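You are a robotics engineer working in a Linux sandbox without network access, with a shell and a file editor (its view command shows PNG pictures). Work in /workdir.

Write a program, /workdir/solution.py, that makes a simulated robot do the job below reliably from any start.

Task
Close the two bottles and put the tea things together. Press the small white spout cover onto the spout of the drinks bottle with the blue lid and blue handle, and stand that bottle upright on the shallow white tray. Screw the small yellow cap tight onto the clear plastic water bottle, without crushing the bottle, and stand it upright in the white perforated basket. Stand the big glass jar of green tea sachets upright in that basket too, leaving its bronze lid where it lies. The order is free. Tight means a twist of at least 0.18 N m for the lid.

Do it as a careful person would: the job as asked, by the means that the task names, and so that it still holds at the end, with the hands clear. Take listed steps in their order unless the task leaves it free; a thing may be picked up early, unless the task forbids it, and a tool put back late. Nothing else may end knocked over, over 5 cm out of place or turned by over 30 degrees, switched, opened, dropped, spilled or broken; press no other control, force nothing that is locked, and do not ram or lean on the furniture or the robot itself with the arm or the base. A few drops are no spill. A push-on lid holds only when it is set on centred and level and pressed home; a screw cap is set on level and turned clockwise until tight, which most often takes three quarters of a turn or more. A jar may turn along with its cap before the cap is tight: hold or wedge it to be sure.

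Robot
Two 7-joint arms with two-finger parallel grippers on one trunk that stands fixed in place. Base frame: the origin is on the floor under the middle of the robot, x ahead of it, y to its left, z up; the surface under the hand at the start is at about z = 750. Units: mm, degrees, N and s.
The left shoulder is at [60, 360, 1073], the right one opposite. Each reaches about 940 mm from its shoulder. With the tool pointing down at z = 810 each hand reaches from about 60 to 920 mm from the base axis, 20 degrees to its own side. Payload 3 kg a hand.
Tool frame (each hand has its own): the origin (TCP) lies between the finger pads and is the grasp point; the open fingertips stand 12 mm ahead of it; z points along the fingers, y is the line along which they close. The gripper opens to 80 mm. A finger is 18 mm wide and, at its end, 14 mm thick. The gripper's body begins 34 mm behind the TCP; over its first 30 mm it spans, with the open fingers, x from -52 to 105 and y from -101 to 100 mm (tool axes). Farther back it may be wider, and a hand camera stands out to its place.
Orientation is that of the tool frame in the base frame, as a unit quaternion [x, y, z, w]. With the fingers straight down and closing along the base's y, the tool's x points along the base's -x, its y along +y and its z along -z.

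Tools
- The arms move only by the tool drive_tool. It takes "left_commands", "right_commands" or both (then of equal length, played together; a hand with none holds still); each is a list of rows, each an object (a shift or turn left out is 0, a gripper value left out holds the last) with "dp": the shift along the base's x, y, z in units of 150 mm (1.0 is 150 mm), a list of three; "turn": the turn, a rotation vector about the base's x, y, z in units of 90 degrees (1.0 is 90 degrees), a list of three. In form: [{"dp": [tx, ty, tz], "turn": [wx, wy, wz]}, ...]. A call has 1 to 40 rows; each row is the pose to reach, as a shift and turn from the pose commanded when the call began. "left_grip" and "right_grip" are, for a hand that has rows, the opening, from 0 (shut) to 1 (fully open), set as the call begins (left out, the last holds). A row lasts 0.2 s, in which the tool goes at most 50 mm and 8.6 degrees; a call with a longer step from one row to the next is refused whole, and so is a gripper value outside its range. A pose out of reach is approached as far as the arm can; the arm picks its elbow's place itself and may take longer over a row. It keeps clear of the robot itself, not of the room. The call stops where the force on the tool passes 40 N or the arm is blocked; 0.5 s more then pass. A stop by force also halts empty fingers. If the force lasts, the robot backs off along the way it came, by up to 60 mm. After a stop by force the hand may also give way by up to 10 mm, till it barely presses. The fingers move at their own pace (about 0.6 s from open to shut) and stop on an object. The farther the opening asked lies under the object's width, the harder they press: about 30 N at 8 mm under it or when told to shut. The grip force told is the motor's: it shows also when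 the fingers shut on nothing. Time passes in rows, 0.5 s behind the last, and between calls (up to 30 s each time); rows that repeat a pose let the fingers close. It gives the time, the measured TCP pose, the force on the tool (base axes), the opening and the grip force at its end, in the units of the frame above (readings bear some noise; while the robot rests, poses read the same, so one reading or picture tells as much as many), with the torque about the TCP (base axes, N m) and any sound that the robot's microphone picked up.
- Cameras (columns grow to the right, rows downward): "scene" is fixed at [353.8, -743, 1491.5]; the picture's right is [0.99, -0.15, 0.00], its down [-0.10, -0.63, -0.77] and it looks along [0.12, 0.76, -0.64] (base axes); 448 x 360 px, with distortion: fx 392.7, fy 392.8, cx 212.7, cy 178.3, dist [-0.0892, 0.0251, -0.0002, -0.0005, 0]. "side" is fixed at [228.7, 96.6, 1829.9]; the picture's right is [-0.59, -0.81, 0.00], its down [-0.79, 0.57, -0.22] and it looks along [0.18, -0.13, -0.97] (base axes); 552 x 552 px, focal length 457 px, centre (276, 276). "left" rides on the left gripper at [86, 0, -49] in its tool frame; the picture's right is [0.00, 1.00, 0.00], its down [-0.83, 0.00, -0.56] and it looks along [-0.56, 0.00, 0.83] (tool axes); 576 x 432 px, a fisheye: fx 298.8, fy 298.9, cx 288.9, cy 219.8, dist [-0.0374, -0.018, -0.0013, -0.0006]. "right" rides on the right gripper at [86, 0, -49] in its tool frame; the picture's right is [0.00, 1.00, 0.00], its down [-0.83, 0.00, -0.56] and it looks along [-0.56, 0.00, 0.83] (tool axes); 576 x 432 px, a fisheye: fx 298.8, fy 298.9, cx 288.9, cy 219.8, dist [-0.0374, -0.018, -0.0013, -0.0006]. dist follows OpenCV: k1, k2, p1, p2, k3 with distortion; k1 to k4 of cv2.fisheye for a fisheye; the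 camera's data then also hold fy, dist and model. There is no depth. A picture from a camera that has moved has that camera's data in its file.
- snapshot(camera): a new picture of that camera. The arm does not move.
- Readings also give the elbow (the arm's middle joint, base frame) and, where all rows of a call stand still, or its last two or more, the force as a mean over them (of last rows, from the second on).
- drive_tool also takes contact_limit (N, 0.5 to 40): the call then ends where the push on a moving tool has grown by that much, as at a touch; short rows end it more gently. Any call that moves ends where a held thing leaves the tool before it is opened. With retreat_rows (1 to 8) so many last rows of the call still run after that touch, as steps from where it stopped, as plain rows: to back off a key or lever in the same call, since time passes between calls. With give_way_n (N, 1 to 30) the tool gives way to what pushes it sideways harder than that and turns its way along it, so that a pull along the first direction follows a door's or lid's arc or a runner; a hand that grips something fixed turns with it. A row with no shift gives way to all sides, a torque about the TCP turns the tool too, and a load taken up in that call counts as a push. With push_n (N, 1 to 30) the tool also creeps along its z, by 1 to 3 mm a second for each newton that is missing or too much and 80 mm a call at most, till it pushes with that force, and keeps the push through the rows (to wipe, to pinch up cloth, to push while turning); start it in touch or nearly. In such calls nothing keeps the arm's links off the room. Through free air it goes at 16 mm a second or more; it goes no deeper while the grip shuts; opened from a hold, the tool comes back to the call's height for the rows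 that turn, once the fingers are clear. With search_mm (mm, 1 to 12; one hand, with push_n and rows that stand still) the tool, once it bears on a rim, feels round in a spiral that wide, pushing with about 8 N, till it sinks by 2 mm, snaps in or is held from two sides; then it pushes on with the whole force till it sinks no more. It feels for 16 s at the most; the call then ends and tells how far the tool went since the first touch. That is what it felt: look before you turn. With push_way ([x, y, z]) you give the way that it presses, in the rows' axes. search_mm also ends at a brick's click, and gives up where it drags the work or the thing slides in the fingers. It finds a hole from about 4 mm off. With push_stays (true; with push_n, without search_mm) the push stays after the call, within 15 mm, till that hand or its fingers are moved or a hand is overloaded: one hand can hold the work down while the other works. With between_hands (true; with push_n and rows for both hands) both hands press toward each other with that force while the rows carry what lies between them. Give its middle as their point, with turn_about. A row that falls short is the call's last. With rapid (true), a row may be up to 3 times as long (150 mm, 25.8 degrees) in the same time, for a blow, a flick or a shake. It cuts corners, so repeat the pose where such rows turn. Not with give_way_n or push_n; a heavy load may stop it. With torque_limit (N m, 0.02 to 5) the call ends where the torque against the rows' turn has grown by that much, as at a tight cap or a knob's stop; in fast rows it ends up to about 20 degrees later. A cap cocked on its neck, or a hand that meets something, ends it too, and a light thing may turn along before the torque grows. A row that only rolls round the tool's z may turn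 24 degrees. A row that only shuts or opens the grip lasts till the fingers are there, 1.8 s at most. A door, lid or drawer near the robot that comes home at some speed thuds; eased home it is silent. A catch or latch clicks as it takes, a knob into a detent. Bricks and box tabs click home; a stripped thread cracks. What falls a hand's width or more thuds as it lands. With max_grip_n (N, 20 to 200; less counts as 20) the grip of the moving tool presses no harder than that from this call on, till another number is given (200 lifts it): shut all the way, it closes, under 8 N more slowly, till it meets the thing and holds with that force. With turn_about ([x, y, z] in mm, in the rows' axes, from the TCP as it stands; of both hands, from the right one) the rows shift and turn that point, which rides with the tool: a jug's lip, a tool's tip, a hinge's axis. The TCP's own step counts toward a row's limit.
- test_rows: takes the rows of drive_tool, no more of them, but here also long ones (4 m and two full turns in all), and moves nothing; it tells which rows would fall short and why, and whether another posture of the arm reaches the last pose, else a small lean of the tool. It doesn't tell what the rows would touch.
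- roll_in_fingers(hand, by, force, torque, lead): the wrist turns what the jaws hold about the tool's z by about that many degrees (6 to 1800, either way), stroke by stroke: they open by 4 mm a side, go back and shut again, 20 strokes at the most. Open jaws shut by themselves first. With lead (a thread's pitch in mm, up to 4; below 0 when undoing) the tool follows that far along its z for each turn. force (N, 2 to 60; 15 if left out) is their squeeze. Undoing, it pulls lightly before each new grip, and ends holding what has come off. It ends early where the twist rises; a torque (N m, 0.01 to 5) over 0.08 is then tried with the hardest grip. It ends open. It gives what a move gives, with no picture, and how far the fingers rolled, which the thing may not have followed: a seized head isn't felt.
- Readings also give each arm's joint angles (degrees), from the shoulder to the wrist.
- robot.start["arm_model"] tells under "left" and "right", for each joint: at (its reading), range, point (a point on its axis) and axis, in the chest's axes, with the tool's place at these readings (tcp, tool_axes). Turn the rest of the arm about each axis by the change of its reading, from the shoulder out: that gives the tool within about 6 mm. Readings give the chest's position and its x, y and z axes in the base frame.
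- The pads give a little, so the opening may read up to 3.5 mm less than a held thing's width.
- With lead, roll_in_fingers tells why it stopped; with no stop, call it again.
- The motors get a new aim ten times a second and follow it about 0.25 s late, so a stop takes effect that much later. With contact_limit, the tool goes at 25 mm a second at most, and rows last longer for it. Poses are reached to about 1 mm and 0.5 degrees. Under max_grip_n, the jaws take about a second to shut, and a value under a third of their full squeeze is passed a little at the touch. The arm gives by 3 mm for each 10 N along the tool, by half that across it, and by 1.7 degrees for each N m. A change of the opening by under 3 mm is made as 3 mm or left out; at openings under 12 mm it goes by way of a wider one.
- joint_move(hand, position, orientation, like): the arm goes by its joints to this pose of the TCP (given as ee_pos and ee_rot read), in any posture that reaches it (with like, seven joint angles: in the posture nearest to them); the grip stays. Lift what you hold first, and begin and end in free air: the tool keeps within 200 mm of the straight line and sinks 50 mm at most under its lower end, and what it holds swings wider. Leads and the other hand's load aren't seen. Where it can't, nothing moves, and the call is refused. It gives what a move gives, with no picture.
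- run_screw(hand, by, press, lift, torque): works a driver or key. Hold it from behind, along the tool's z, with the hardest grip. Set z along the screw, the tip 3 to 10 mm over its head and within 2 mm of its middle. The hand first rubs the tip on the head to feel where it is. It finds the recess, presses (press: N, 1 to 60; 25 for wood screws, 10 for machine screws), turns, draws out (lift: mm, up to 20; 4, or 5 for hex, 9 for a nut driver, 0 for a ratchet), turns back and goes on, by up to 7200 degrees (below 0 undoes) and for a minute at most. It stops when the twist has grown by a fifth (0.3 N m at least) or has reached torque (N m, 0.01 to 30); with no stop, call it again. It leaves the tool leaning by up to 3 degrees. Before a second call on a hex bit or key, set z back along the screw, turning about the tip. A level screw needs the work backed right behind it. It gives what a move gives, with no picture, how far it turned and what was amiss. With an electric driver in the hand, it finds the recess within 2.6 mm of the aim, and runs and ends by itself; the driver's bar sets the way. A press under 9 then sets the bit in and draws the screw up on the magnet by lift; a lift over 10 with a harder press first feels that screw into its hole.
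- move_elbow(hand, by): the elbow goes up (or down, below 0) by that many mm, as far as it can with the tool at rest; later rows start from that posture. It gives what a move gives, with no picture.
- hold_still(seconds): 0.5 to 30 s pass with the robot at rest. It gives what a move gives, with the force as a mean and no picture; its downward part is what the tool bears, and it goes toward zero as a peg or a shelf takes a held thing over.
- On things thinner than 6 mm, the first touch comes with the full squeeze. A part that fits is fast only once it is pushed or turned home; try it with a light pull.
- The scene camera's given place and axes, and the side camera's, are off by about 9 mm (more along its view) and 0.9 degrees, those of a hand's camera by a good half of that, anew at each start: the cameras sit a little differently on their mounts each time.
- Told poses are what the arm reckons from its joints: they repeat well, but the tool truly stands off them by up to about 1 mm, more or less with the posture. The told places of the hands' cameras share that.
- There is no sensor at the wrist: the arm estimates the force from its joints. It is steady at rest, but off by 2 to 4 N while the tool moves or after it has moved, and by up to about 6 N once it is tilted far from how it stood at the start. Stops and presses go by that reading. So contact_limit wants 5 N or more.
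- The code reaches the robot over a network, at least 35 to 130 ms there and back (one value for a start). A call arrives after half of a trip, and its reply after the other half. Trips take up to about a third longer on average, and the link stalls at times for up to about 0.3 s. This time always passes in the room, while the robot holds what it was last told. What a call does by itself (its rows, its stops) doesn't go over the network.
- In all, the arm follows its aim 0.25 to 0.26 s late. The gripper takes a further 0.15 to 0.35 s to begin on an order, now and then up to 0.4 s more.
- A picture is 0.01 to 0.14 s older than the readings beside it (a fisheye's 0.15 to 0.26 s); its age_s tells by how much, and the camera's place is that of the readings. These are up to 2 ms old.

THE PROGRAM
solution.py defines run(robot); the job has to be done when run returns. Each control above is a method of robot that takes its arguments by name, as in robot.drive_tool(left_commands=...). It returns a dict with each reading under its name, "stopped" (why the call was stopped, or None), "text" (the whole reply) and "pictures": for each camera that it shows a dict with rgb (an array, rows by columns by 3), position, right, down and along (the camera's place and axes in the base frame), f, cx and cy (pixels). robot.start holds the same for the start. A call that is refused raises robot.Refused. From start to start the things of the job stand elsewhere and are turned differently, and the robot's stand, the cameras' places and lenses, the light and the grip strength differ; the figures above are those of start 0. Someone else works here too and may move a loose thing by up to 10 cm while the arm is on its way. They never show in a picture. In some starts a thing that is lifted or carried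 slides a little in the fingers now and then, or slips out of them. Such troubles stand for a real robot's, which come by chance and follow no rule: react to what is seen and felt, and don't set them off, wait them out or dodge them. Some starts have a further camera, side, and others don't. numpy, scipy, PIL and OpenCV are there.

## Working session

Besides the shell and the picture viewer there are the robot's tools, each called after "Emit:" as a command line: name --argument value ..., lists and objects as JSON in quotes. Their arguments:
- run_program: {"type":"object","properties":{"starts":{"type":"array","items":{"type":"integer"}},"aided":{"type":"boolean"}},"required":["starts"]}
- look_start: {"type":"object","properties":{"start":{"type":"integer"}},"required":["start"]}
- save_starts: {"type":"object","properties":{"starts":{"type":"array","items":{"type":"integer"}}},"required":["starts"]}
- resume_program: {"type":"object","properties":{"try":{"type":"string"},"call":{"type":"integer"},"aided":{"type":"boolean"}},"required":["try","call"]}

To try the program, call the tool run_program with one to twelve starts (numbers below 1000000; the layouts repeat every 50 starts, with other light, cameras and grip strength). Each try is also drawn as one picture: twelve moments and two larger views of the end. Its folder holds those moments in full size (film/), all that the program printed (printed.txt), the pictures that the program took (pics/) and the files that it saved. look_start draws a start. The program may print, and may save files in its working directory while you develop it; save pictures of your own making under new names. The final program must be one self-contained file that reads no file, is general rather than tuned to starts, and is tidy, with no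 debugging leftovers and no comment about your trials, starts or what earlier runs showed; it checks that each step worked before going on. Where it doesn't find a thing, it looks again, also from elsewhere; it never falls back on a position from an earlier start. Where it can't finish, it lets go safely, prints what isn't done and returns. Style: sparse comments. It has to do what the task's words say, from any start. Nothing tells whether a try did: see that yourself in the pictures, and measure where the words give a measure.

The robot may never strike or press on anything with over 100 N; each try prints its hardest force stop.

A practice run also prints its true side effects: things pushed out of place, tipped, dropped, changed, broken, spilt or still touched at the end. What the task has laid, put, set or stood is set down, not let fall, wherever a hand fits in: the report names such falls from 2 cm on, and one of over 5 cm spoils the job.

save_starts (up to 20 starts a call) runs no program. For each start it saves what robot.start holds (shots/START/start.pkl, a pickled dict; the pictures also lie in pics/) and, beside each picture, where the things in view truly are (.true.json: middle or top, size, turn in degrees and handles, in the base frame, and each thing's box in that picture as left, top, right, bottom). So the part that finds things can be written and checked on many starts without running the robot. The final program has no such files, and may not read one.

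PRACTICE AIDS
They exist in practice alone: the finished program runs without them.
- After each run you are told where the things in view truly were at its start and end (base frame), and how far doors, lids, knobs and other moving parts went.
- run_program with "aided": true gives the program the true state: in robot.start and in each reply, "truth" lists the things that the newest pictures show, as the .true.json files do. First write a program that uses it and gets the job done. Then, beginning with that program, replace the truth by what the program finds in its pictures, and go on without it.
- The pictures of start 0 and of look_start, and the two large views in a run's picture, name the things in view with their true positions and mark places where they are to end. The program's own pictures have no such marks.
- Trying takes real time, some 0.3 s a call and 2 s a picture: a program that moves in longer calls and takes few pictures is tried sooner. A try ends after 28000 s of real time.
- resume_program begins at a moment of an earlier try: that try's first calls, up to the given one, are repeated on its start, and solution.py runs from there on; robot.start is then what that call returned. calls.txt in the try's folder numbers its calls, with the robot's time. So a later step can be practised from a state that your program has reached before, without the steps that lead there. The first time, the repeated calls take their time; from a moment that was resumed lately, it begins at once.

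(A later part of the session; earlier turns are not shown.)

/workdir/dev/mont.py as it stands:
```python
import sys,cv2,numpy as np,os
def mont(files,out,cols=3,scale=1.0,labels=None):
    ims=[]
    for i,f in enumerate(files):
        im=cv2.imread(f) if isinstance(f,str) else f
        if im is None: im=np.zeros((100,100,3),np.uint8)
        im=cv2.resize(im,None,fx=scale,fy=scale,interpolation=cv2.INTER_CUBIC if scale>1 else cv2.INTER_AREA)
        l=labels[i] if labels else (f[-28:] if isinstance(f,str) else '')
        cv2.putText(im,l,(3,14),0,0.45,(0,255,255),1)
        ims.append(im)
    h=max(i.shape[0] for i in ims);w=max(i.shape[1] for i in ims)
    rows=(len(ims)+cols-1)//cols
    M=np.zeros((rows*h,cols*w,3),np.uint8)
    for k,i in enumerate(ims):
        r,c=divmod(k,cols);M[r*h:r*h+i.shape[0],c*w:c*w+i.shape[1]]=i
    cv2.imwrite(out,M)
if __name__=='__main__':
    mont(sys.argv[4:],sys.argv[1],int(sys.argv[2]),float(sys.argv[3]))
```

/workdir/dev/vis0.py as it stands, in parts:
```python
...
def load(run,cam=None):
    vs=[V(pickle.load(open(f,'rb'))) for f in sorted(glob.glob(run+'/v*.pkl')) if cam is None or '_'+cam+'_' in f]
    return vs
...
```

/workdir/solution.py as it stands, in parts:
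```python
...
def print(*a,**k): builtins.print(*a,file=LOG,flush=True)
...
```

```bash
cd /workdir; mkdir -p src; cat > src/10_geom.py <<'E'
"""Close the two bottles and put the tea things together. Units: mm, degrees, N.

A hand pose is [x, y, z, heading, lean]: the tool leans from straight down toward
its heading, so the line along which the fingers close always stays level.
"""
import cv2
import numpy as np
from scipy.optimize import least_squares, minimize
from scipy.spatial.transform import Rotation

TABLE = 750.0
HANDS = ("left", "right")
SIDE = {"left": 1, "right": -1}
OTHER = {"left": "right", "right": "left"}
UP = np.array([0.0, 0, 1, 0, 0])

# Upright things as stacks of (radius, height of the top).
ROUND = {
    "water": [(33, 145), (26, 170), (17, 216)],
    "jar": [(63, 162), (51, 175), (42, 200)],
    "blue": [(43, 172), (20, 194)],
    "cap": [(16, 13)],
    "cover": [(12, 31)],
}
# Open containers as (length, width, height of the rim, height of the floor).
BOXES = {"basket": (287, 199, 81, 3), "tray": (170, 110, 22, 7)}
JAR_RIM = 39.0
RING_Z, MOUTH_Z = 199.5, 213.0
LID_Z, SPOUT_Z = 171.0, 193.0

# Room to leave for the clutter round the work area, from the table's near left corner:
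# (x from, x to, y from, y to, height of the underside, height of the top).
CLUTTER = [
    (365, 900, -105, 300, 0, 155),
    (530, 900, -125, 300, 0, 290),
    (385, 900, -10, 300, 0, 545),
    (365, 740, -115, 300, 510, 565),
    (670, 900, -460, -125, 0, 125),
    (290, 900, -1300, -880, 0, 160),
    (300, 900, -1300, -880, 0, 420),
    (855, 1000, -1500, 500, 0, 1000),
]


class Setback(Exception):
    """A step didn't go as planned and has to be tried afresh."""


def unit(v):
    return v / np.linalg.norm(v, axis=-1, keepdims=True)


def heading(angle):
    a = np.radians(angle)
    return np.stack([np.cos(a), np.sin(a)], -1)


def turned(xy, angle):
    c, s = np.moveaxis(heading(angle), -1, 0)
    x, y = np.moveaxis(np.asarray(xy, float), -1, 0)
    return np.stack([c * x - s * y, s * x + c * y], -1)


def wrap(angle, period=360.0):
    return (angle + period / 2) % period - period / 2


def tool_axes(pose):
    ca, sa = np.moveaxis(heading(pose[..., 3]), -1, 0)
    ct, st = np.moveaxis(heading(pose[..., 4]), -1, 0)
    rows = [[-ca * ct, -sa, ca * st], [-sa * ct, ca, sa * st], [-st, 0 * st, -ct]]
    return np.stack([np.stack(r, -1) for r in rows], -2)


def make_pose(xy, z, az, lean=0.0):
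    xy = np.asarray(xy, float)
    return np.stack(np.broadcast_arrays(xy[..., 0], xy[..., 1], z, az, lean), -1).astype(float)


def mesh(*axes):
    return np.stack(np.meshgrid(*axes, indexing="ij"), -1).reshape(-1, len(axes)).astype(float)


def sample_path(points, step, turn):
    out = []
    for a, b in zip(points[:-1], points[1:]):
        n = max(1, int(np.ceil(max(np.linalg.norm((b - a)[:3]) / step, np.linalg.norm((b - a)[3:]) / turn))))
        out.extend(a + (b - a) * k / n for k in range(1, n + 1))
    return np.array(out)


# Balls (x, y, z, radius) that cover the hand, in the tool frame.
HAND_BALLS = np.array(
    [(0, y, z, r) for y in (-80, -40, 0, 40, 80) for z, r in ((-56, 25), (-86, 30))]
    + [(91, 0, -65, 21), (55, 0, -80, 12), (-40, 0, -60, 21), (0, 0, -132, 48)]
    + [(x, y, -135, 26) for x in (-20, 20) for y in (-70, 70)], float)


def finger_balls(gap):
    return np.array([(0, s * (gap / 2 + y), z, r) for s in (-1, 1) for y, z, r in ((7, 3, 10), (16, -21, 13))])


def place_balls(poses, balls):
    return poses[..., None, :3] + np.einsum("...ij,bj->...bi", tool_axes(poses), balls[:, :3])


class Arm:
    """Kinematics of one arm and balls that cover its links."""

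    def __init__(self, model, chest):
        self.rest = np.radians(model["at"])
        self.low, self.high = np.radians(model["range"]).T
        self.points = np.array(model["point"], float) + chest
        self.axes = unit(np.array(model["axis"], float))
        self.tcp = np.array(model["tcp"], float) + chest
        self.tool = Rotation.from_matrix(np.array(model["tool_axes"]).T).as_matrix()
        self.cross = np.cross(np.eye(3), self.axes[:, None])
        shoulder, _, upper, elbow, wrist = self.points[:5]
        hinge, inward = (a * np.sign(-a[1] * shoulder[1]) for a in self.axes[[3, 5]])
        fore = self.axes[4] * np.sign(self.axes[4] @ (wrist - elbow))
        balls = [(2, shoulder + (upper - shoulder) * k, 66) for k in (0.3, 0.55, 0.8)]
        balls += [(3, elbow + hinge * k, 62) for k in (-55, 0, 55)]
        balls += [(4, wrist - fore * k + inward * s, r) for k, s, r in
                  ((300, 0, 62), (240, 0, 62), (180, 45, 52), (125, 88, 36), (70, 88, 38), (0, 70, 60))]
        balls += [(5, wrist, 58)]
        balls += [(5, self.tcp - self.tool[:, 2] * k, r) for k, r in ((255, 50), (215, 54), (170, 48))]
        balls += [(6, self.tcp + self.tool @ b[:3], b[3]) for b in HAND_BALLS]
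        self.link, self.centres, self.radii = (np.array(c) for c in zip(*balls))

    def frames(self, q):
        d = (q - self.rest)[..., None, None]
        joint = np.eye(3) + np.sin(d) * self.cross + (1 - np.cos(d)) * (self.cross @ self.cross)
        rot, shift = np.empty(joint.shape), np.empty(joint.shape[:-1])
        r, t = np.eye(3), np.zeros(3)
        for i, p in enumerate(self.points):
            j = joint[..., i, :, :]
            t = t + (r @ (p - j @ p)[..., None])[..., 0]
            r = r @ j
            rot[..., i, :, :], shift[..., i, :] = r, t
        return rot, shift

    def balls(self, q):
        rot, shift = self.frames(q)
        return (rot[..., self.link, :, :] @ self.centres[..., None])[..., 0] + shift[..., self.link, :]

    def solve(self, poses, q, rounds=12):
        """Joint angles near q for each pose, and how far each falls short."""
        goal = tool_axes(poses)
        q = np.array(np.broadcast_to(q, (len(poses), 7)))
        for k in range(rounds + 1):
            rot, shift = self.frames(q)
            tcp = rot[:, 6] @ self.tcp + shift[:, 6]
            twist = Rotation.from_matrix(goal @ (rot[:, 6] @ self.tool).transpose(0, 2, 1)).as_rotvec()
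            error = np.c_[poses[:, :3] - tcp, 300 * twist]
            short = np.linalg.norm(error, axis=1)
            if k == rounds or short.max() < 0.5:
                return q, short
            axes = (rot @ self.axes[..., None])[..., 0]
            points = (rot @ self.points[..., None])[..., 0] + shift
            jac = np.concatenate([np.cross(axes, tcp[:, None] - points), 300 * axes], 2)
            eased = jac * np.clip(np.minimum(q - self.low, self.high - q) / 0.25, 0.05, 1)[..., None]
            error *= np.minimum(1, 120 / (short + 1e-9))[:, None]
            step = eased @ np.linalg.solve(jac.transpose(0, 2, 1) @ eased + 400 * np.eye(6), error[..., None])
            q = np.clip(q + step[..., 0], self.low, self.high)

    def strain(self, q):
        """0 for an easy posture, 1 at full stretch or at a joint's end."""
        spare = np.degrees(np.minimum(q - self.low, self.high - q)).min(-1)
        return np.maximum(np.clip((60 - np.degrees(q[..., 3])) / 28, 0, 2), np.clip((24 - spare) / 20, 0, 2))


class Thing:
    """Where something stands; `grip` is the point it is taken by, from its axis."""

    def __init__(self, name, xy, yaw=0.0, foot=TABLE, grip=(0.0, 0.0)):
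        self.name, self.yaw, self.foot = name, float(yaw), float(foot)
        self.xy, self.grip = np.array(xy, float), np.array(grip, float)

    def columns(self):
        """Upright cylinders (x, y, radius, top) round the thing."""
        out = [(*self.xy, r, self.foot + h) for r, h in ROUND[self.name]]
        if self.name == "blue":
            out.append((*(self.xy + 64 * heading(self.yaw)), 22, self.foot + 155))
        return out

    def local(self, xy):
        return turned(np.asarray(xy) - self.xy, -self.yaw)


class Solids:
    """Upright rounded boxes: (x, y, yaw, half length, half width, rounding, bottom, top)."""

    def __init__(self, rows):
        rows = np.array(rows, float).reshape(-1, 8)
        self.x, self.y, yaw, self.hx, self.hy, self.rounding, self.bottom, self.top = rows.T
        self.cos, self.sin = heading(yaw).T

    def plan_distance(self, xy):
        dx, dy = xy[..., :1] - self.x, xy[..., 1:2] - self.y
        u = np.abs(self.cos * dx + self.sin * dy) - self.hx
        v = np.abs(self.cos * dy - self.sin * dx) - self.hy
        return np.hypot(np.maximum(u, 0), np.maximum(v, 0)) + np.minimum(np.maximum(u, v), 0) - self.rounding

    def gap(self, centres, radii):
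        """Least distance from each set of balls to the solids."""
        d = self.plan_distance(centres)
        h = np.maximum(centres[..., 2:] - self.top, self.bottom - centres[..., 2:])
        dist = np.hypot(np.maximum(d, 0), np.maximum(h, 0)) + np.minimum(np.maximum(d, h), 0)
        return (dist.min(-1) - radii).min(-1)


class World:
    """What is known of the table and the things on it."""

    def __init__(self):
        self.things = {}
        self.corner = None
        self.litter = []

    def solids(self, without=(), extra=()):
        rows = []
        for t in [t for t in self.things.values() if t.name not in without] + list(extra):
            if t.name in BOXES:
                length, width, height, _ = BOXES[t.name]
                rows.append((*t.xy, t.yaw, length / 2 - 15, width / 2 - 15, 15, 0, TABLE + height))
            else:
                rows += [(x, y, 0, 0, 0, r, 0, top) for x, y, r, top in t.columns()]
        if self.corner is not None:
            cx, cy = self.corner
            rows += [(cx + (x0 + x1) / 2, cy + (y0 + y1) / 2, 0, (x1 - x0) / 2, (y1 - y0) / 2, 0,
                      TABLE + z0, TABLE + z1) for x0, x1, y0, y1, z0, z1 in CLUTTER]
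        return Solids(rows + self.litter + [(0, 0, 0, 0, 0, 0, -1, 0)])

    def free_spots(self, radius, without=(), step=25):
        """Places on the bare table with room for a thing of this radius, and the room to spare."""
        cx, cy = self.corner
        spots = mesh(np.arange(cx + radius + 50, cx + 650, step), np.arange(cy - 850, cy - radius - 50, step))
        spare = self.solids(without).plan_distance(spots).min(-1) - radius
        return spots[spare > 20], spare[spare > 20]
E
cat > src/20_rig.py <<'E'


class Rig:
    """Moves the arms, keeping them clear of the known things and of each other."""

    MARGIN = 10.0

    def __init__(self, robot, world):
        self.robot, self.world = robot, world
        self.state = robot.start
        chest = np.array(robot.start["chest position"], float)
        self.arms = {h: Arm(robot.start["arm_model"][h], chest) for h in HANDS}
        self.az = {h: 0.0 for h in HANDS}
        self.home = {h: make_pose((430, 250 * SIDE[h]), 1130, 0) for h in HANDS}
        self.parked = {h: make_pose((320, 430 * SIDE[h]), 1150, 0) for h in HANDS}
        self.home_q = {h: self.follow(h, [self.home[h]])[0][-1] for h in HANDS}

    def pose(self, hand):
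        axes = Rotation.from_quat(self.state[hand + "_ee_rot"]).as_matrix()
        az = np.degrees(np.arctan2(-axes[0, 1], axes[1, 1]))
        lean = np.degrees(np.arctan2(-axes[2, 0], -axes[2, 2]))
        return np.r_[self.state[hand + "_ee_pos"], self.az[hand] + wrap(az - self.az[hand]), lean]

    def joints(self, hand):
        return np.radians(self.state[hand + "_joint angles"])

    def gap(self, hand):
        return self.state[hand + "_finger_gap"]

    def force(self, hand):
        return np.array(self.state[hand + "_wrist_force"], float)

    def call(self, control, **args):
        self.state = getattr(self.robot, control)(**args)
        for hand in HANDS:
            self.az[hand] = self.pose(hand)[3]
        return self.state

    def drive(self, hand, poses, gap=None, **options):
        """Play the poses as rows; returns why it stopped, or None."""
        poses = np.asarray(poses, float)
        while len(poses):
            now = self.pose(hand)
            n = min(40, np.argmax(np.r_[np.abs(poses[:, 3] - now[3]), 999] > 150))
            back = Rotation.from_quat(self.state[hand + "_ee_rot"]).inv()
            turns = (Rotation.from_matrix(tool_axes(poses[:n])) * back).as_rotvec(degrees=True)
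            rows = [{"dp": ((p[:3] - now[:3]) / 150).tolist(), "turn": (t / 90).tolist()}
                    for p, t in zip(poses, turns)]
            args = {hand + "_commands": rows}
            if gap is not None:
                args[hand + "_grip"] = float(np.clip(gap / 80, 0, 1))
            stopped = self.call("drive_tool", **args, **options)["stopped"]
            if stopped:
                return stopped
            poses = poses[n:]
        return None

    def stay(self, hand, rows, gap=None, **options):
        args = {} if gap is None else {hand + "_grip": float(np.clip(gap / 80, 0, 1))}
        return self.call("drive_tool", **{hand + "_commands": [{"dp": [0, 0, 0]}] * rows}, **args, **options)

    def grip(self, hand, gap, **options):
        self.stay(hand, 5, gap, **options)
        return self.gap(hand)

    def move(self, hand, points, gap=None, step=40.0, turn=7.5, within=2.0):
        """Go through the points in free air, and make up what the last one is missed by."""
        points = list(np.atleast_2d(points))
        for _ in range(4):
            path = sample_path([self.pose(hand)] + points, step, turn)
            stopped = self.drive(hand, np.r_[path, path[-1:]], gap)
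            if stopped:
                raise Setback(f"the {hand} arm was stopped on its way: {stopped}")
            points = points[-1:]
            miss = self.pose(hand) - points[0]
            if np.linalg.norm(miss[:3]) < within and np.abs(miss[3:]).max() < 1.0:
                return
        if np.linalg.norm(miss[:3]) > 6 or np.abs(miss[3:]).max() > 3:
            raise Setback(f"the {hand} arm fell short")

    def feel(self, hand, goal, limit=7.0, step=5.0):
        """Move slowly; True if something was touched before the goal."""
        path = sample_path([self.pose(hand), goal], step, 4)
        return bool(self.drive(hand, path, contact_limit=limit))

    def follow(self, hand, points, start=None, q=None):
        """The postures that the arm would pass through, the poses, and whether all are in reach."""
        arm = self.arms[hand]
        path = sample_path([self.pose(hand) if start is None else start] + list(points), 30, 10)
        q, out, ok = self.joints(hand) if q is None else q, [], True
        for pose in path:
            q, short = arm.solve(pose[None], q)
            out.append(q[0])
            ok = ok and short[0] < 2 and arm.strain(q[0]) < 1
            if not ok:
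                break
        return np.array(out), path[:len(out)], ok

    def postures(self, hand, poses):
        """The posture for each pose as reached from home, and its strain."""
        arm, q, home = self.arms[hand], self.home_q[hand], self.home[hand]
        for k in np.linspace(0.125, 1, 8):
            between = home + (poses - home) * [k, k, k, min(1, 1.5 * k), k * k]
            q, short = arm.solve(between, q, 3 if k < 1 else 10)
        return q, np.where(short < 2, arm.strain(q), 9.0)

    def clearance(self, hand, q, poses, gap, target=None, solids=None, other=None):
        """Room round the arm in each posture; the fingers may come near the target."""
        arm, mate = self.arms[hand], self.arms[OTHER[hand]]
        balls, fingers = arm.balls(q), finger_balls(gap)
        solids = solids or self.world.solids([target])
        room = np.minimum(solids.gap(balls, arm.radii), (balls[..., 2] - arm.radii).min(-1) - TABLE + 4)
        room = np.minimum(room, solids.gap(place_balls(poses, fingers), fingers[:, 3]) + 4)
        if target in self.world.things:
            own = Solids([(x, y, 0, 0, 0, r, 0, top) for x, y, r, top in self.world.things[target].columns()])
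            room = np.minimum(room, own.gap(balls, arm.radii) + 12)
        theirs = mate.balls(self.joints(OTHER[hand]) if other is None else other)
        between = np.linalg.norm(balls[..., None, :] - theirs, axis=-1) - arm.radii[:, None] - mate.radii
        return np.minimum(room, between.min((-1, -2)) - 5)

    def rate(self, hand, poses, gap, rise=60.0, **context):
        """Cost of working at each pose and coming at it from above; inf where that can't be done."""
        arm = self.arms[hand]
        q, strain = self.postures(hand, poses)
        cost = np.full(len(poses), np.inf)
        ok = np.flatnonzero(strain < 0.9)
        if len(ok):
            q, poses, strain = q[ok], poses[ok], strain[ok]
            room = self.clearance(hand, q, poses, gap, **context)
            for k in (0.5, 1):
                q, short = arm.solve(poses + UP * rise * k, q)
                strain = np.maximum(strain, np.where(short < 2, arm.strain(q), 9))
                room = np.minimum(room, self.clearance(hand, q, poses + UP * rise * k, gap, **context))
            cost[ok] = np.where((strain < 0.9) & (room > self.MARGIN),
                                3 * strain ** 2 + 3 * np.clip(1 - (room - self.MARGIN) / 30, 0, 1) ** 2, np.inf)
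        return cost

    def routes(self, hand, start, goal):
        yield [goal]
        home = self.home[hand]
        for z in (max(start[2], goal[2]), 1020, 1070, 1130):
            a, b = (np.r_[p[:2], max(z, p[2]), p[3:]] for p in (start, goal))
            yield [a, b, goal]
            if z > 1050:
                for x, y in ((home[0], home[1]), (540, 100 * SIDE[hand])):
                    yield [a, make_pose((x, y), z, (a[3] + b[3]) / 2), b, goal]
                    yield [a, make_pose((x, y), z, a[3]), make_pose((x, y), z, b[3]), b, goal]
        for rise in (30, 70):
            a, b = (p + np.r_[-rise * tool_axes(p)[:, 2], 0, 0] + UP * rise for p in (start, goal))
            for xy in (home[:2], (540, 100 * SIDE[hand])):
                yield [start + UP * rise, a, make_pose(xy, 1100, a[3]), make_pose(xy, 1100, b[3]), b, goal + UP * rise, goal]

    def travel(self, hand, goal, gap=None, target=None, within=2.0):
        """Go to the goal by the first route that is clear, or failing that the clearest."""
        start, width = self.pose(hand), max(self.gap(hand), gap or 0)
        here = self.clearance(hand, self.joints(hand), start, width, target)
        best = (0.0, None)
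        for route in self.routes(hand, start, goal):
            q, path, ok = self.follow(hand, route)
            if not ok:
                continue
            room = self.clearance(hand, q, path, width, target)
            away = [np.linalg.norm((path - p) * [1, 1, 1, 2, 2], axis=1) for p in (start, goal)]
            wanted = np.minimum(30, np.minimum(here - 2 + away[0] / 5, max(room[-1], self.MARGIN) - 3 + away[1] / 5))
            score = 20 + (room - wanted).min() if (room > min(here - 2, 4)).all() else 0
            if score > best[0]:
                best = (score, route)
            if score >= 20:
                break
        if best[1] is None:
            raise Setback(f"no clear way for the {hand} hand")
        self.move(hand, best[1], gap, within=within)

    def park(self, hand):
        if np.abs(self.pose(hand) - self.parked[hand]).max() > 10:
            self.travel(hand, self.parked[hand])

    def carry_route(self, hand, name, start, goal, q=None):
        """A low way for the held thing from start to goal, round tall things and over flat ones."""
        thing, solids = self.world.things[name], self.world.solids([name])
        columns = np.array(thing.columns())[[0, -1] if name == "blue" else [0]]
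        offsets = turned(columns[:, :2] - start[:2], -start[3])
        span = goal[:2] - start[:2]
        side = np.array([-span[1], span[0]]) / (np.linalg.norm(span) + 1e-9)
        bends = mesh(np.arange(-240, 241, 40), np.arange(-240, 241, 40))
        vias = [start[:2] + span * k + bends[:, i:i + 1] * side for i, k in enumerate((0.2, 0.8))]
        t = np.linspace(0, 1, 41)
        weights = np.stack([np.interp(t, [0, 0.27, 0.73, 1], row) for row in np.eye(4)], 1)
        xy = np.einsum("tk,kni->nti", weights, np.array(np.broadcast_arrays(start[:2], *vias, goal[:2])))
        az = start[3] + (goal[3] - start[3]) * np.clip(t * 1.4 - 0.2, 0, 1)
        stride = np.linalg.norm(np.diff(xy, axis=1), axis=-1)
        along = np.c_[np.zeros(len(xy)), stride.cumsum(1)]

        beside = np.min([solids.plan_distance(xy + turned(o, az)) - c[2] for o, c in zip(offsets, columns)], 0)
        height = solids.top - TABLE
        low = height < 100
        lift = np.where((beside < 18) & low, height + 17, 18).max(-1)
        lift = (lift[:, None, :] - 1.2 * np.maximum(np.abs(along[..., None] - along[:, None]) - 15, 0)).max(-1)
        poses = make_pose(xy, start[2] - (thing.foot - TABLE) + lift, az, start[4])
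        room = np.minimum(beside[..., ~low].min(-1), solids.gap(place_balls(poses, HAND_BALLS), HAND_BALLS[:, 3]))
        cost = (stride * (1 + lift[:, 1:] / 40 + 12 * np.clip(1 - room[:, 1:] / 40, 0, 1) ** 2)).sum(1)
        least = np.minimum(12, np.minimum(room[:, :1], room[:, -1:]) - 1.5)
        cost[(room < least).any(1)] = np.inf
        for k in np.argsort(cost)[:12]:
            if not np.isfinite(cost[k]):
                break
            qs, path, ok = self.follow(hand, poses[k, ::4], start, q)
            if ok and self.clearance(hand, qs, path, 30, solids=solids).min() > 6:
                return poses[k], cost[k]
        return None, np.inf

    def glide(self, hand, poses, speed=22.0):
        """Follow the poses smoothly, speeding up and slowing down gently."""
        poses = np.r_[[self.pose(hand)], poses]
        along = np.r_[0, np.linalg.norm(np.diff(poses, axis=0) * [1, 1, 1, 4, 4], axis=1).cumsum()]
        marks, v = [0.0], 0.0
        while marks[-1] < along[-1]:
            v = min(speed, v + 4, np.sqrt(8 * (along[-1] - marks[-1])) + 1)
            marks.append(min(marks[-1] + v, along[-1]))
        return self.drive(hand, np.stack([np.interp(marks[1:] + marks[-1:], along, c) for c in poses.T], 1))
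E
cat > dev/prelude.py <<'E'


import pickle as _pk, time as _time, builtins as _b, traceback as _tb
np.set_printoptions(precision=1, suppress=True, linewidth=200)
_LOG = None
def note(*a):
    global _LOG
    if _LOG is None: _LOG = open('log.txt', 'w')
    _b.print(f'[{Rec.n}|{Rec.t:.0f}]', *[round(x, 2) if isinstance(x, float) else x for x in a], file=_LOG, flush=True)
class Rec:
    n = 0; t = 0; truth = {}; k = 0; tag = ''
    def __init__(s, r):
        s.r = r; s.start = r.start; s.Refused = r.Refused; s.last = r.start; s.eat(r.start)
    def eat(s, r):
        if 'left_ee_pos' in r: s.last = r; Rec.t = r['t']
        for x in r.get('truth') or []:
            o = Rec.truth.get(x['name']); Rec.truth[x['name']] = x
    def __getattr__(s, name):
        f = getattr(s.r, name)
        def g(**kw):
            r = f(**kw)
            if name != 'test_rows': Rec.n += 1
            s.eat(r)
            if name == 'snapshot':
                c = kw['camera']; d = dict(r['pictures'][c]); d.pop('rgb')
                d.update(cam=c, truth=r.get('truth'), n=Rec.n, tag=Rec.tag, state={k: v for k, v in s.last.items() if k.startswith(('left_', 'right_'))})
                d['png'] = cv2.imencode('.png', r['pictures'][c]['rgb'][..., ::-1])[1]
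                _pk.dump(d, open(f'v{Rec.n:03d}_{c}_{Rec.tag}.pkl', 'wb')); Rec.tag = ''
            return r
        return g
def st(rig, h, tag=''):
    L = rig.state
    note(tag, h, rig.pose(h), 'F', L[h+'_wrist_force'], 'M', L[h+'_moment'], 'gap', L[h+'_finger_gap'], 'gf', L[h+'_grasp_force'], 'q', np.round(L[h+'_joint angles']).astype(int), (L.get('stopped') or '')[:70])
NAMES = {'water': 'water bottle', 'jar': 'big glass jar', 'blue': 'blue drinks bottle', 'cap': 'lid', 'cover': 'white spout cover', 'basket': 'white basket', 'tray': 'shallow white tray'}
def tr(*names):
    for n in names:
        t = Rec.truth.get(NAMES.get(n, n))
        if t: note('    T', n, t.get('centre', t.get('top')), 'yaw', t['yaw'], 'tilt', t.get('tilt'), t.get('foot_top_z'))
def true_thing(n, T=None):
    t = (T or Rec.truth).get(NAMES[n])
    if not t: return None
    xy = np.array(t.get('centre', t.get('top'))[:2]); foot = t.get('foot_top_z', [750])[0]
    if n == 'blue':
        return Thing(n, xy - 21 * heading(t['yaw']), t['yaw'], foot, turned([2.7, -7.3], t['yaw']))
    return Thing(n, xy, t['yaw'], foot)
E
cat > dev/e6.py <<'E'
def run(robot):
    robot=Rec(robot); w=World(); w.corner=np.array([240,445.]); rig=Rig(robot,w)
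    snap=lambda c: robot.snapshot(camera=c)
    for n in NAMES:
        t=true_thing(n)
        if t: w.things[n]=t
    w.things['cap']=Thing('cap',[580,150]); w.things['cover']=Thing('cover',[540,40])
    def best(h,xy,z,gap,target,leans=(0,),**kw):
        c=mesh(np.arange(-210,100,15)*SIDE[h],leans); P=make_pose(xy,z,c[:,0],c[:,1]); cost=rig.rate(h,P,gap,target=target,**kw)+abs(c[:,1])/15+abs(c[:,0]+30*SIDE[h])/150
        note('best',P[cost.argmin()],cost.min(),np.isfinite(cost).sum()); return P[cost.argmin()]
    rig.park('left'); h='right'
    g=best(h,[540,40],775,44,'cover'); rig.travel(h,g+UP*70,44); snap(h); rig.feel(h,g); st(rig,h,'down'); snap(h)
    rig.grip(h,0); st(rig,h,'shut'); snap(h); rig.move(h,g+UP*60); w.things.pop('cover')
    b=w.things['blue']; g=make_pose(b.xy+b.grip,943+25,g[3]); note(g)
    rig.travel(h,g+UP*60); snap(h); rig.move(h,g+UP*8,within=0.6); snap(h); tr('cover')
    rig.feel(h,g-UP*30,5); st(rig,h,'touch'); snap(h); tr('cover','blue bottle lid')
    for f in(8,15,22,30):
        r=rig.stay(h,8,push_n=f); st(rig,h,f'push{f}'); tr('cover','blue bottle lid'); note(r['text'].split('\n')[-1])
    snap(h); rig.grip(h,44); st(rig,h,'open'); rig.move(h,g+UP*60); snap(h); tr('cover')
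    rig.park(h); h='left'; W=np.array([480,200.])
    g=best(h,w.things['water'].xy,957,56,'water',leans=np.arange(-40,41,10)); rig.travel(h,g+UP*60,56); snap(h); rig.feel(h,g); rig.grip(h,0); st(rig,h,'shut')
    e=np.r_[W,g[2:]]; P,c=rig.carry_route(h,'water',g,e); note(P[::8],c); rig.glide(h,P); st(rig,h,'carried'); tr('water'); rig.feel(h,e-UP*3,6); st(rig,h,'set'); rig.grip(h,56); rig.move(h,e+UP*60); snap(h); tr('water')
    w.things['water']=true_thing('water'); W=w.things['water'].xy
    g=best(h,[580,150],764,52,'cap'); rig.travel(h,g+UP*70,52); snap(h); rig.feel(h,g); snap(h); rig.grip(h,0); st(rig,h,'shut'); snap(h); rig.move(h,g+UP*60); w.things.pop('cap'); rig.park(h)
    h='right'; az=np.arange(60,130,10); P=make_pose(W-5*heading(az),870,az,80); note(rig.rate(h,P,80,solids=w.solids(['water'])))
    g=P[3]; back=np.r_[-45*heading(g[3]),0,0,0]
    rig.travel(h,g+back+UP*120,80); st(rig,h,'hover'); note(np.degrees(rig.postures(h,(g+back+UP*120)[None])[0])); rig.move(h,g+back); snap(h); rig.feel(h,g); st(rig,h,'at'); snap(h)
    rig.grip(h,0,max_grip_n=20); st(rig,h,'hold'); snap('side'); tr('water'); snap('scene')
E
cat src/10_geom.py src/20_rig.py dev/prelude.py dev/e6.py > solution.py; python3 -c "import solution"
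```

```text
(no output)
```

Emit:
run_program --starts '[0]' --aided true

```text
start 0: the program ran to its end; ended at 92 s after 51 calls; force stops 0; side effects: spare water is still touched; picture: runs/008_start0/film.png
truly, at the start (base frame, mm): blue bottle lid middle [664.0, -179.0, 920.0], turned -168.0 degrees; water bottle middle [823.0, -7.0, 856.0], turned -68.0 degrees; blue drinks bottle middle [645.0, -182.0, 831.0], turned -168.0 degrees; shallow white tray middle [326.0, 175.0, 761.0], turned 6.0 degrees; white basket top [425.0, -151.0, 753.0], turned -76.0 degrees; big glass jar middle [705.0, -38.0, 850.0], turned -90.0 degrees; green bag of rice crackers middle [746.0, -520.0, 1145.0], turned -88.0 degrees; controller thumb stick middle [638.0, -380.0, 802.0], turned to 0.0 degrees (shut 0.0, open 22.0); controller grip button middle [579.0, -368.0, 770.0], slid to -0.0 (shut 0.0, open 3.0); game controller middle [589.0, -374.0, 773.0], turned -88.0 degrees; biscuit tub lid middle [817.0, 389.0, 1025.0], turned -90.0 degrees; white plastic basket middle [425.0, -151.0, 790.0], turned -76.0 degrees; tea sachet middle [673.0, -43.0, 822.0], turned -79.0 degrees; tea sachet middle [716.0, -67.0, 818.0], turned 31.0 degrees; big parcel middle [749.0, -595.0, 1015.0], turned -93.0 degrees; tea sachet middle [701.0, -44.0, 821.0], turned 79.0 degrees
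truly, at the end (base frame, mm): blue bottle lid middle [666.0, -178.0, 920.0], turned -169.0 degrees; water bottle middle [479.0, 201.0, 857.0], turned -68.0 degrees; blue drinks bottle middle [646.0, -180.0, 831.0], turned -169.0 degrees; shallow white tray middle [326.0, 175.0, 761.0], turned 6.0 degrees; white basket top [425.0, -151.0, 753.0], turned -76.0 degrees; big glass jar middle [705.0, -38.0, 850.0], turned -90.0 degrees; lid middle [580.0, 150.0, 756.0], turned -90.0 degrees; pink phone middle [639.0, 301.0, 755.0], turned -87.0 degrees; tea sachet middle [662.0, -27.0, 819.0], turned 79.0 degrees; tea sachet middle [698.0, -6.0, 818.0], turned -154.0 degrees; tea sachet middle [673.0, -43.0, 822.0], turned -79.0 degrees; tea sachet middle [701.0, -44.0, 821.0], turned 79.0 degrees; tea sachet middle [725.0, -35.0, 817.0], turned 34.0 degrees; tea sachet middle [728.0, -47.0, 819.0], turned 25.0 degrees; tea sachet middle [716.0, -67.0, 818.0], turned 31.0 degrees; white plastic basket middle [425.0, -151.0, 790.0], turned -76.0 degrees
truly, parts that move: controller thumb stick turns from 0 (shut) to 22 (open) degrees: 0 at the start, 0 to 0 on the way, 0 at the end; controller grip button slides from 0 (shut) to 3 (open) mm: -0 at the start, -0 to -0 on the way, -0 at the end; controller menu button slides from 0 (shut) to 1 (open) mm: -0 at the start, -0 to -0 on the way, -0 at the end
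```

```bash
cd /workdir; d=$(ls -d runs/* | tail -1); cut -c1-230 $d/log.txt; tail -1 $d/calls.txt
```

```text
[1|3] best [540.  40. 775.   0.   0.] 2.46 2
[4|9] down right [540.6  39.5 775.6   0.   -0. ] F [0.7, 0.2, 1.8] M [-0.1, 0.36, 0.08] gap 44.0 gf 0.1 q [ 28  40  11 108 -14  33  48] 
[6|11] shut right [540.8  39.6 774.9   0.   -0. ] F [0.2, 1.6, 0.9] M [-0.23, 0.32, 0.04] gap 23.1 gf 29.9 q [ 28  40  11 108 -14  33  49] 
[8|13] [ 661.4 -171.1  968.     0.     0. ]
[12|17]     T cover [661.0, -171.0, 966.0] yaw -90.0 tilt 0 [951.0, 982.0]
[13|20] touch right [ 661.6 -171.2  945.6    0.    -0. ] F [-0.6, -1.5, 0.9] M [0.04, -0.06, 0.0] gap 23.1 gf 30.3 q [ 10  22   8 108  -4  50  20] stopped in row 8 (right hand): the force on the tool changed by as muc
[14|20]     T cover [661.0, -171.0, 936.0] yaw -90.0 tilt 0 [921.0, 952.0]
[14|20]     T blue bottle lid [664.0, -178.0, 920.0] yaw -168.0 tilt 0 [897.0, 943.0]
[15|22] push8 right [ 662.1 -171.2  945.4    0.     0.1] F [-2.2, -2.1, 8.1] M [0.03, -0.02, 0.0] gap 23.1 gf 29.6 q [ 10  22   8 108  -4  50  20] 
[15|22]     T cover [661.0, -171.0, 936.0] yaw -90.0 tilt 0 [921.0, 952.0]
[15|22]     T blue bottle lid [665.0, -178.0, 920.0] yaw -168.0 tilt 0 [897.0, 943.0]
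[15|22] chest axes: [[1.0, 0.0, 0.0002], [0.0, 1.0, 0.0], [-0.0002, 0.0, 1.0]]
[16|24] push15 right [ 662.1 -170.9  945.4    0.     0.3] F [-2.6, -3.0, 14.1] M [-0.02, 0.01, -0.02] gap 23.1 gf 29.8 q [ 10  22   8 108  -4  50  20] 
[16|24]     T cover [662.0, -171.0, 936.0] yaw -90.0 tilt 0 [921.0, 952.0]
[16|24]     T blue bottle lid [665.0, -178.0, 920.0] yaw -168.0 tilt 0 [897.0, 943.0]
[16|24] chest axes: [[1.0, 0.0, 0.0003], [0.0, 1.0, 0.0], [-0.0003, 0.0, 1.0]]
[17|27] push22 right [ 662.9 -170.6  945.4    0.     0.3] F [-3.9, -3.1, 21.3] M [-0.06, 0.13, -0.03] gap 23.1 gf 30.0 q [ 10  22   8 108  -4  50  20] 
[17|27]     T cover [662.0, -170.0, 936.0] yaw -90.0 tilt 0 [921.0, 952.0]
[17|27]     T blue bottle lid [665.0, -177.0, 920.0] yaw -168.0 tilt 0 [897.0, 944.0]
[17|27] chest axes: [[1.0, 0.0, 0.0005], [0.0, 1.0, 0.0], [-0.0005, 0.0, 1.0]]
[18|29] push30 right [ 663.5 -170.1  944.5    0.     0.6] F [-5.9, -3.6, 30.1] M [-0.16, 0.06, -0.02] gap 23.1 gf 29.6 q [ 11  22   8 108  -4  50  20] 
[18|29]     T cover [663.0, -170.0, 935.0] yaw -90.0 tilt 1 [920.0, 951.0]
[18|29]     T blue bottle lid [666.0, -177.0, 921.0] yaw -169.0 tilt 1 [897.0, 944.0]
[18|29] heard: snap
[20|31] open right [ 663.9 -170.2  944.     0.     0.7] F [-0.4, 0.2, 0.9] M [-0.19, 0.01, 0.03] gap 44.0 gf 0.1 q [ 11  22   7 108  -4  49  20] 
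[23|34]     T cover [662.0, -171.0, 935.0] yaw -90.0 tilt 0 [920.0, 951.0]
[24|37] best [823.  -7. 957. -30.  20.] 1.85 27
[28|47] shut left [822.9  -7.  956.8 -30.1  20.1] F [0.4, 1.5, -0.5] M [-0.45, -0.07, 0.19] gap 26.0 gf 30.0 q [21 55  8 57 -6 48 -3] 
[28|47] [[823.   -7.  975.  -30.   20. ]
 [802.8  74.4 975.  -30.   20. ]
 [737.6 138.  975.  -30.   20. ]
 [648.1 192.  975.  -30.   20. ]
 [561.4 220.1 975.  -30.   20. ]
 [480.  200.  975.  -30.   20. ]] 711.47
[29|53] carried left [480.5 200.2 975.2 -30.   20.1] F [0.5, 1.2, -4.8] M [-0.11, 0.12, 0.03] gap 26.0 gf 29.2 q [  5 -15  18 157  22  18 -26] 
[29|53]     T water [480.0, 201.0, 875.0] yaw -68.0 tilt 0 [768.0, 982.0]
[30|55] set left [479.9 200.3 957.4 -30.   20. ] F [0.4, -0.1, -1.6] M [0.0, 0.14, 0.21] gap 26.0 gf 30.4 q [  6 -12  18 158  23  15 -27] stopped in row 5 (left hand): the force on the tool changed by as much
[33|58]     T water [479.0, 201.0, 856.0] yaw -68.0 tilt 0 [750.0, 963.0]
[33|58] best [ 580.  150.  764. -210.    0.] inf 0
[39|69] shut left [ 581.6  149.3  801.9 -209.7   -0.3] F [0.9, 0.3, 1.2] M [-0.23, 0.13, -0.05] gap 29.0 gf 0.1 q [  15   29    6  124   -6   28 -183] stopped in row 1 (left hand): the arm was blocked; the commanded pose 
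[43|80] [inf 1.9 1.  1.  0.8 0.8 inf]
[44|85] hover right [478.3 150.8 990.4  89.9  80.1] F [-0.8, 2.4, 1.0] M [-0.11, 0.1, 0.08] gap 80.1 gf 0.1 q [151 -84 -98 129   3 -10 -92] 
[44|85] [[  43.2   19.3   -2.5  121.7  118.1   57.8 -145.3]]
[47|90] at right [479.4 195.8 869.9  90.1  79.9] F [-1.9, 0.6, -0.4] M [-0.03, 0.09, -0.08] gap 80.1 gf 0.1 q [ 161  -99  -98  114   40   -9 -141] 
[49|92] hold right [479.3 196.  870.   90.3  79.8] F [-1.0, 1.6, 0.5] M [-0.09, 0.1, -0.01] gap 61.4 gf 17.6 q [ 161  -99  -98  114   40   -8 -141] 
[50|92]     T water [479.0, 201.0, 857.0] yaw -68.0 tilt 0 [750.0, 963.0]
51 92.5 s snapshot
```

```bash
cd /workdir; cat > dev/off.py <<'E'
import sys,os,glob,pickle,json
src=''.join(open(f).read() for f in sorted(glob.glob('/workdir/src/*.py')))+open('/workdir/dev/prelude.py').read()
exec(compile(src,'all','exec'))
def note(*a): print(*[round(x,2) if isinstance(x,float) else x for x in a])
from mont import mont
class Fake:
    Refused=RuntimeError
    def __init__(s,n): s.start=pickle.load(open(f'/workdir/shots/{n}/start.pkl','rb'))
def rd(f):
    d=pickle.load(open(f,'rb'))
    if 'png' in d: d['rgb']=cv2.imdecode(d['png'],1)[...,::-1].copy()
    return d
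E
cat > dev/t1.py <<'E'
from off import *
w=World(); rig=Rig(Fake(0),w); h='right'
d=rd(glob.glob('runs/008_start0/v03[0-3]*')[0]); rig.state=d['state']; print(rig.pose(h),np.degrees(rig.joints(h)))
g=np.array([479,151,990,90,80.])
for route in([g],[make_pose(g[:2]-[0,150],1080,90,0),g],[make_pose(g[:2]-[0,100],1080,90,30),g]):
    q,p,ok=rig.follow(h,route); print(ok,np.degrees(q[-1]))
ims=[rd(f)['rgb'][...,::-1] for f in sorted(glob.glob('runs/008_start0/v*'))]
fs=sorted(glob.glob('runs/008_start0/v*')); print([f[-16:] for f in fs])
mont([ims[i] for i in (1,2,3,4,5,7,-3,-2,-1)],'view/a.png',3,0.9)
E
python3 dev/t1.py
```

```text
[ 319.6 -429.  1150.1    0.1    0.1] [ -3.4 -55.5  -8.2 151.8  -6.7  83.4  -7.3]
False [ 24.7 -53.3  -0.3 170.7   8.9  32.7 -16.1]
True [  26.6   20.1   15.3  121.2  115.6   53.4 -147.4]
True [  44.7   19.3   -4.   121.8  118.3   58.2 -145.1]
['/v003_right_.pkl', '/v005_right_.pkl', '/v007_right_.pkl', '/v010_right_.pkl', '/v012_right_.pkl', '/v014_right_.pkl', '/v019_right_.pkl', '/v023_right_.pkl', '0/v026_left_.pkl', '0/v033_left_.pkl', '0/v036_left_.pkl', '0/v038_left_.pkl', '0/v040_left_.pkl', '/v046_right_.pkl', '/v048_right_.pkl', '0/v050_side_.pkl', '/v051_scene_.pkl']
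```

View /workdir/view/a.png

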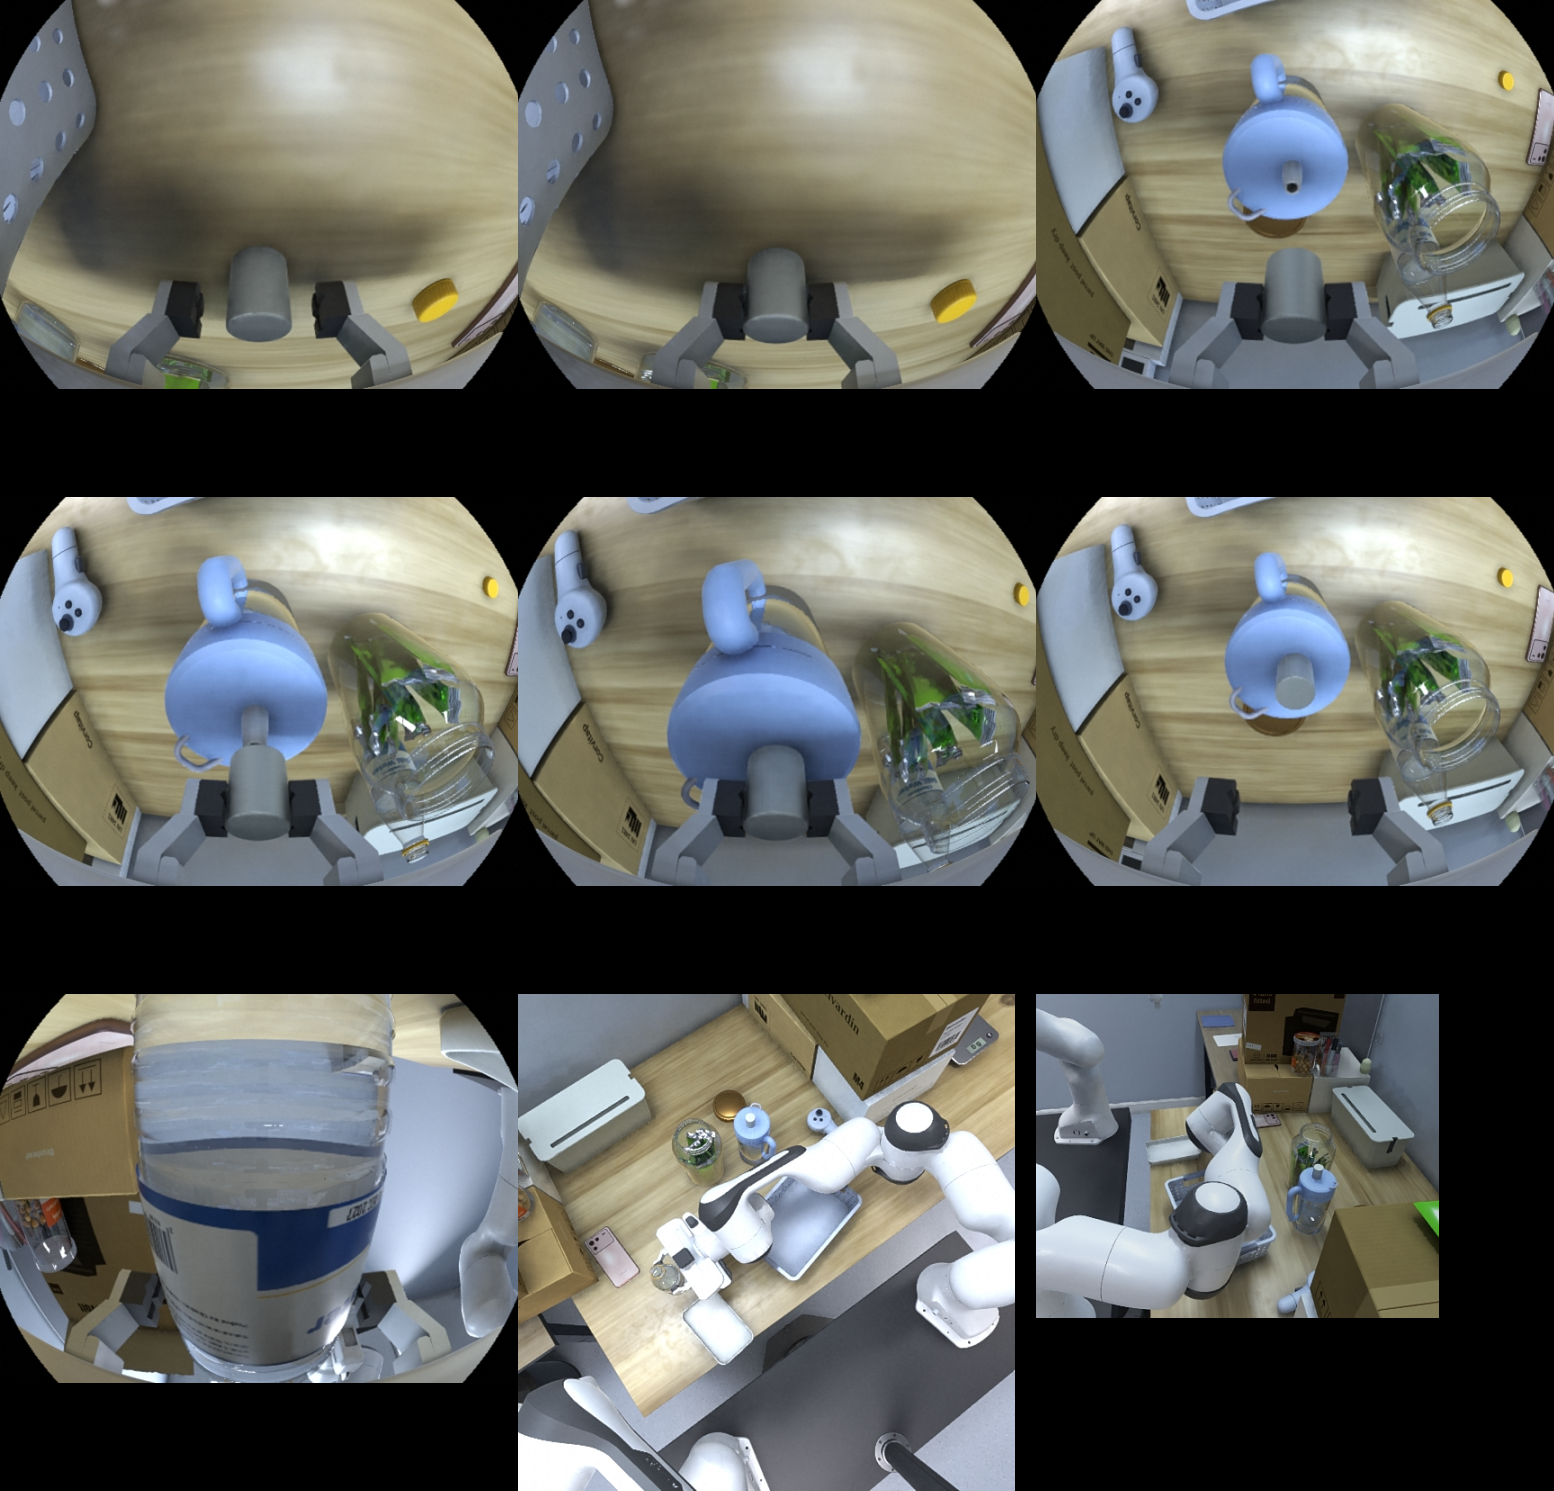

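```bash
cd /workdir; cat > dev/t1.py <<'E'
from off import *
w=World(); w.corner=np.array([240,445.]); rig=Rig(Fake(0),w); h='right'
d=rd(glob.glob('runs/008_start0/v040*')[0]); rig.state=d['state']; rig.state['left_joint angles']=[-3,-55,-8,152,-6,83,-7]
g=np.array([479,151,990,90,80.])
for route in rig.routes(h,rig.pose(h),g):
    q,p,ok=rig.follow(h,route); print(ok,np.degrees(q[-1]),np.array(route)[:-1].round().tolist())
E
python3 dev/t1.py | head -12
```

```text
False [ 24.6 -53.3  -0.3 170.7   8.9  32.7 -16.1] []
True [151.4 -84.5 -96.8 129.    7.9 -10.  -96.2] [[320.0, -429.0, 1150.0, 0.0, 0.0], [479.0, 151.0, 1150.0, 90.0, 80.0]]
True [  68.5   21.7  -29.5  122.6  122.3   64.8 -141.5] [[320.0, -429.0, 1150.0, 0.0, 0.0], [430.0, -250.0, 1150.0, 45.0, 0.0], [479.0, 151.0, 1150.0, 90.0, 80.0]]
True [  53.7   19.8  -13.6  122.1  119.7   60.6 -143.9] [[320.0, -429.0, 1150.0, 0.0, 0.0], [430.0, -250.0, 1150.0, 0.0, 0.0], [430.0, -250.0, 1150.0, 90.0, 0.0], [479.0, 151.0, 1150.0, 90.0, 80.0]]
True [  38.    19.4    3.1  121.6  117.3   56.5 -145.9] [[320.0, -429.0, 1150.0, 0.0, 0.0], [540.0, -100.0, 1150.0, 45.0, 0.0], [479.0, 151.0, 1150.0, 90.0, 80.0]]
True [  22.    20.6   20.3  121.   114.9   52.1 -148. ] [[320.0, -429.0, 1150.0, 0.0, 0.0], [540.0, -100.0, 1150.0, 0.0, 0.0], [540.0, -100.0, 1150.0, 90.0, 0.0], [479.0, 151.0, 1150.0, 90.0, 80.0]]
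True [ 151.5  -84.1 -101.5  128.5  -16.9   -9.9  -73.7] [[320.0, -429.0, 1150.0, 0.0, 0.0], [479.0, 151.0, 1020.0, 90.0, 80.0]]
True [151.4 -84.2 -99.8 129.   -7.9 -10.  -81.9] [[320.0, -429.0, 1150.0, 0.0, 0.0], [479.0, 151.0, 1070.0, 90.0, 80.0]]
True [  73.3   22.8  -34.7  122.8  123.3   66.4 -140.7] [[320.0, -429.0, 1150.0, 0.0, 0.0], [430.0, -250.0, 1070.0, 45.0, 0.0], [479.0, 151.0, 1070.0, 90.0, 80.0]]
True [  54.8   19.8  -14.9  122.1  119.9   60.9 -143.7] [[320.0, -429.0, 1150.0, 0.0, 0.0], [430.0, -250.0, 1070.0, 0.0, 0.0], [430.0, -250.0, 1070.0, 90.0, 0.0], [479.0, 151.0, 1070.0, 90.0, 80.0]]
True [  31.2   19.7   10.4  121.3  116.3   54.7 -146.8] [[320.0, -429.0, 1150.0, 0.0, 0.0], [540.0, -100.0, 1070.0, 45.0, 0.0], [479.0, 151.0, 1070.0, 90.0, 80.0]]
True [  16.3   21.6   26.5  120.8  113.9   50.3 -148.9] [[320.0, -429.0, 1150.0, 0.0, 0.0], [540.0, -100.0, 1070.0, 0.0, 0.0], [540.0, -100.0, 1070.0, 90.0, 0.0], [479.0, 151.0, 1070.0, 90.0, 80.0]]
```

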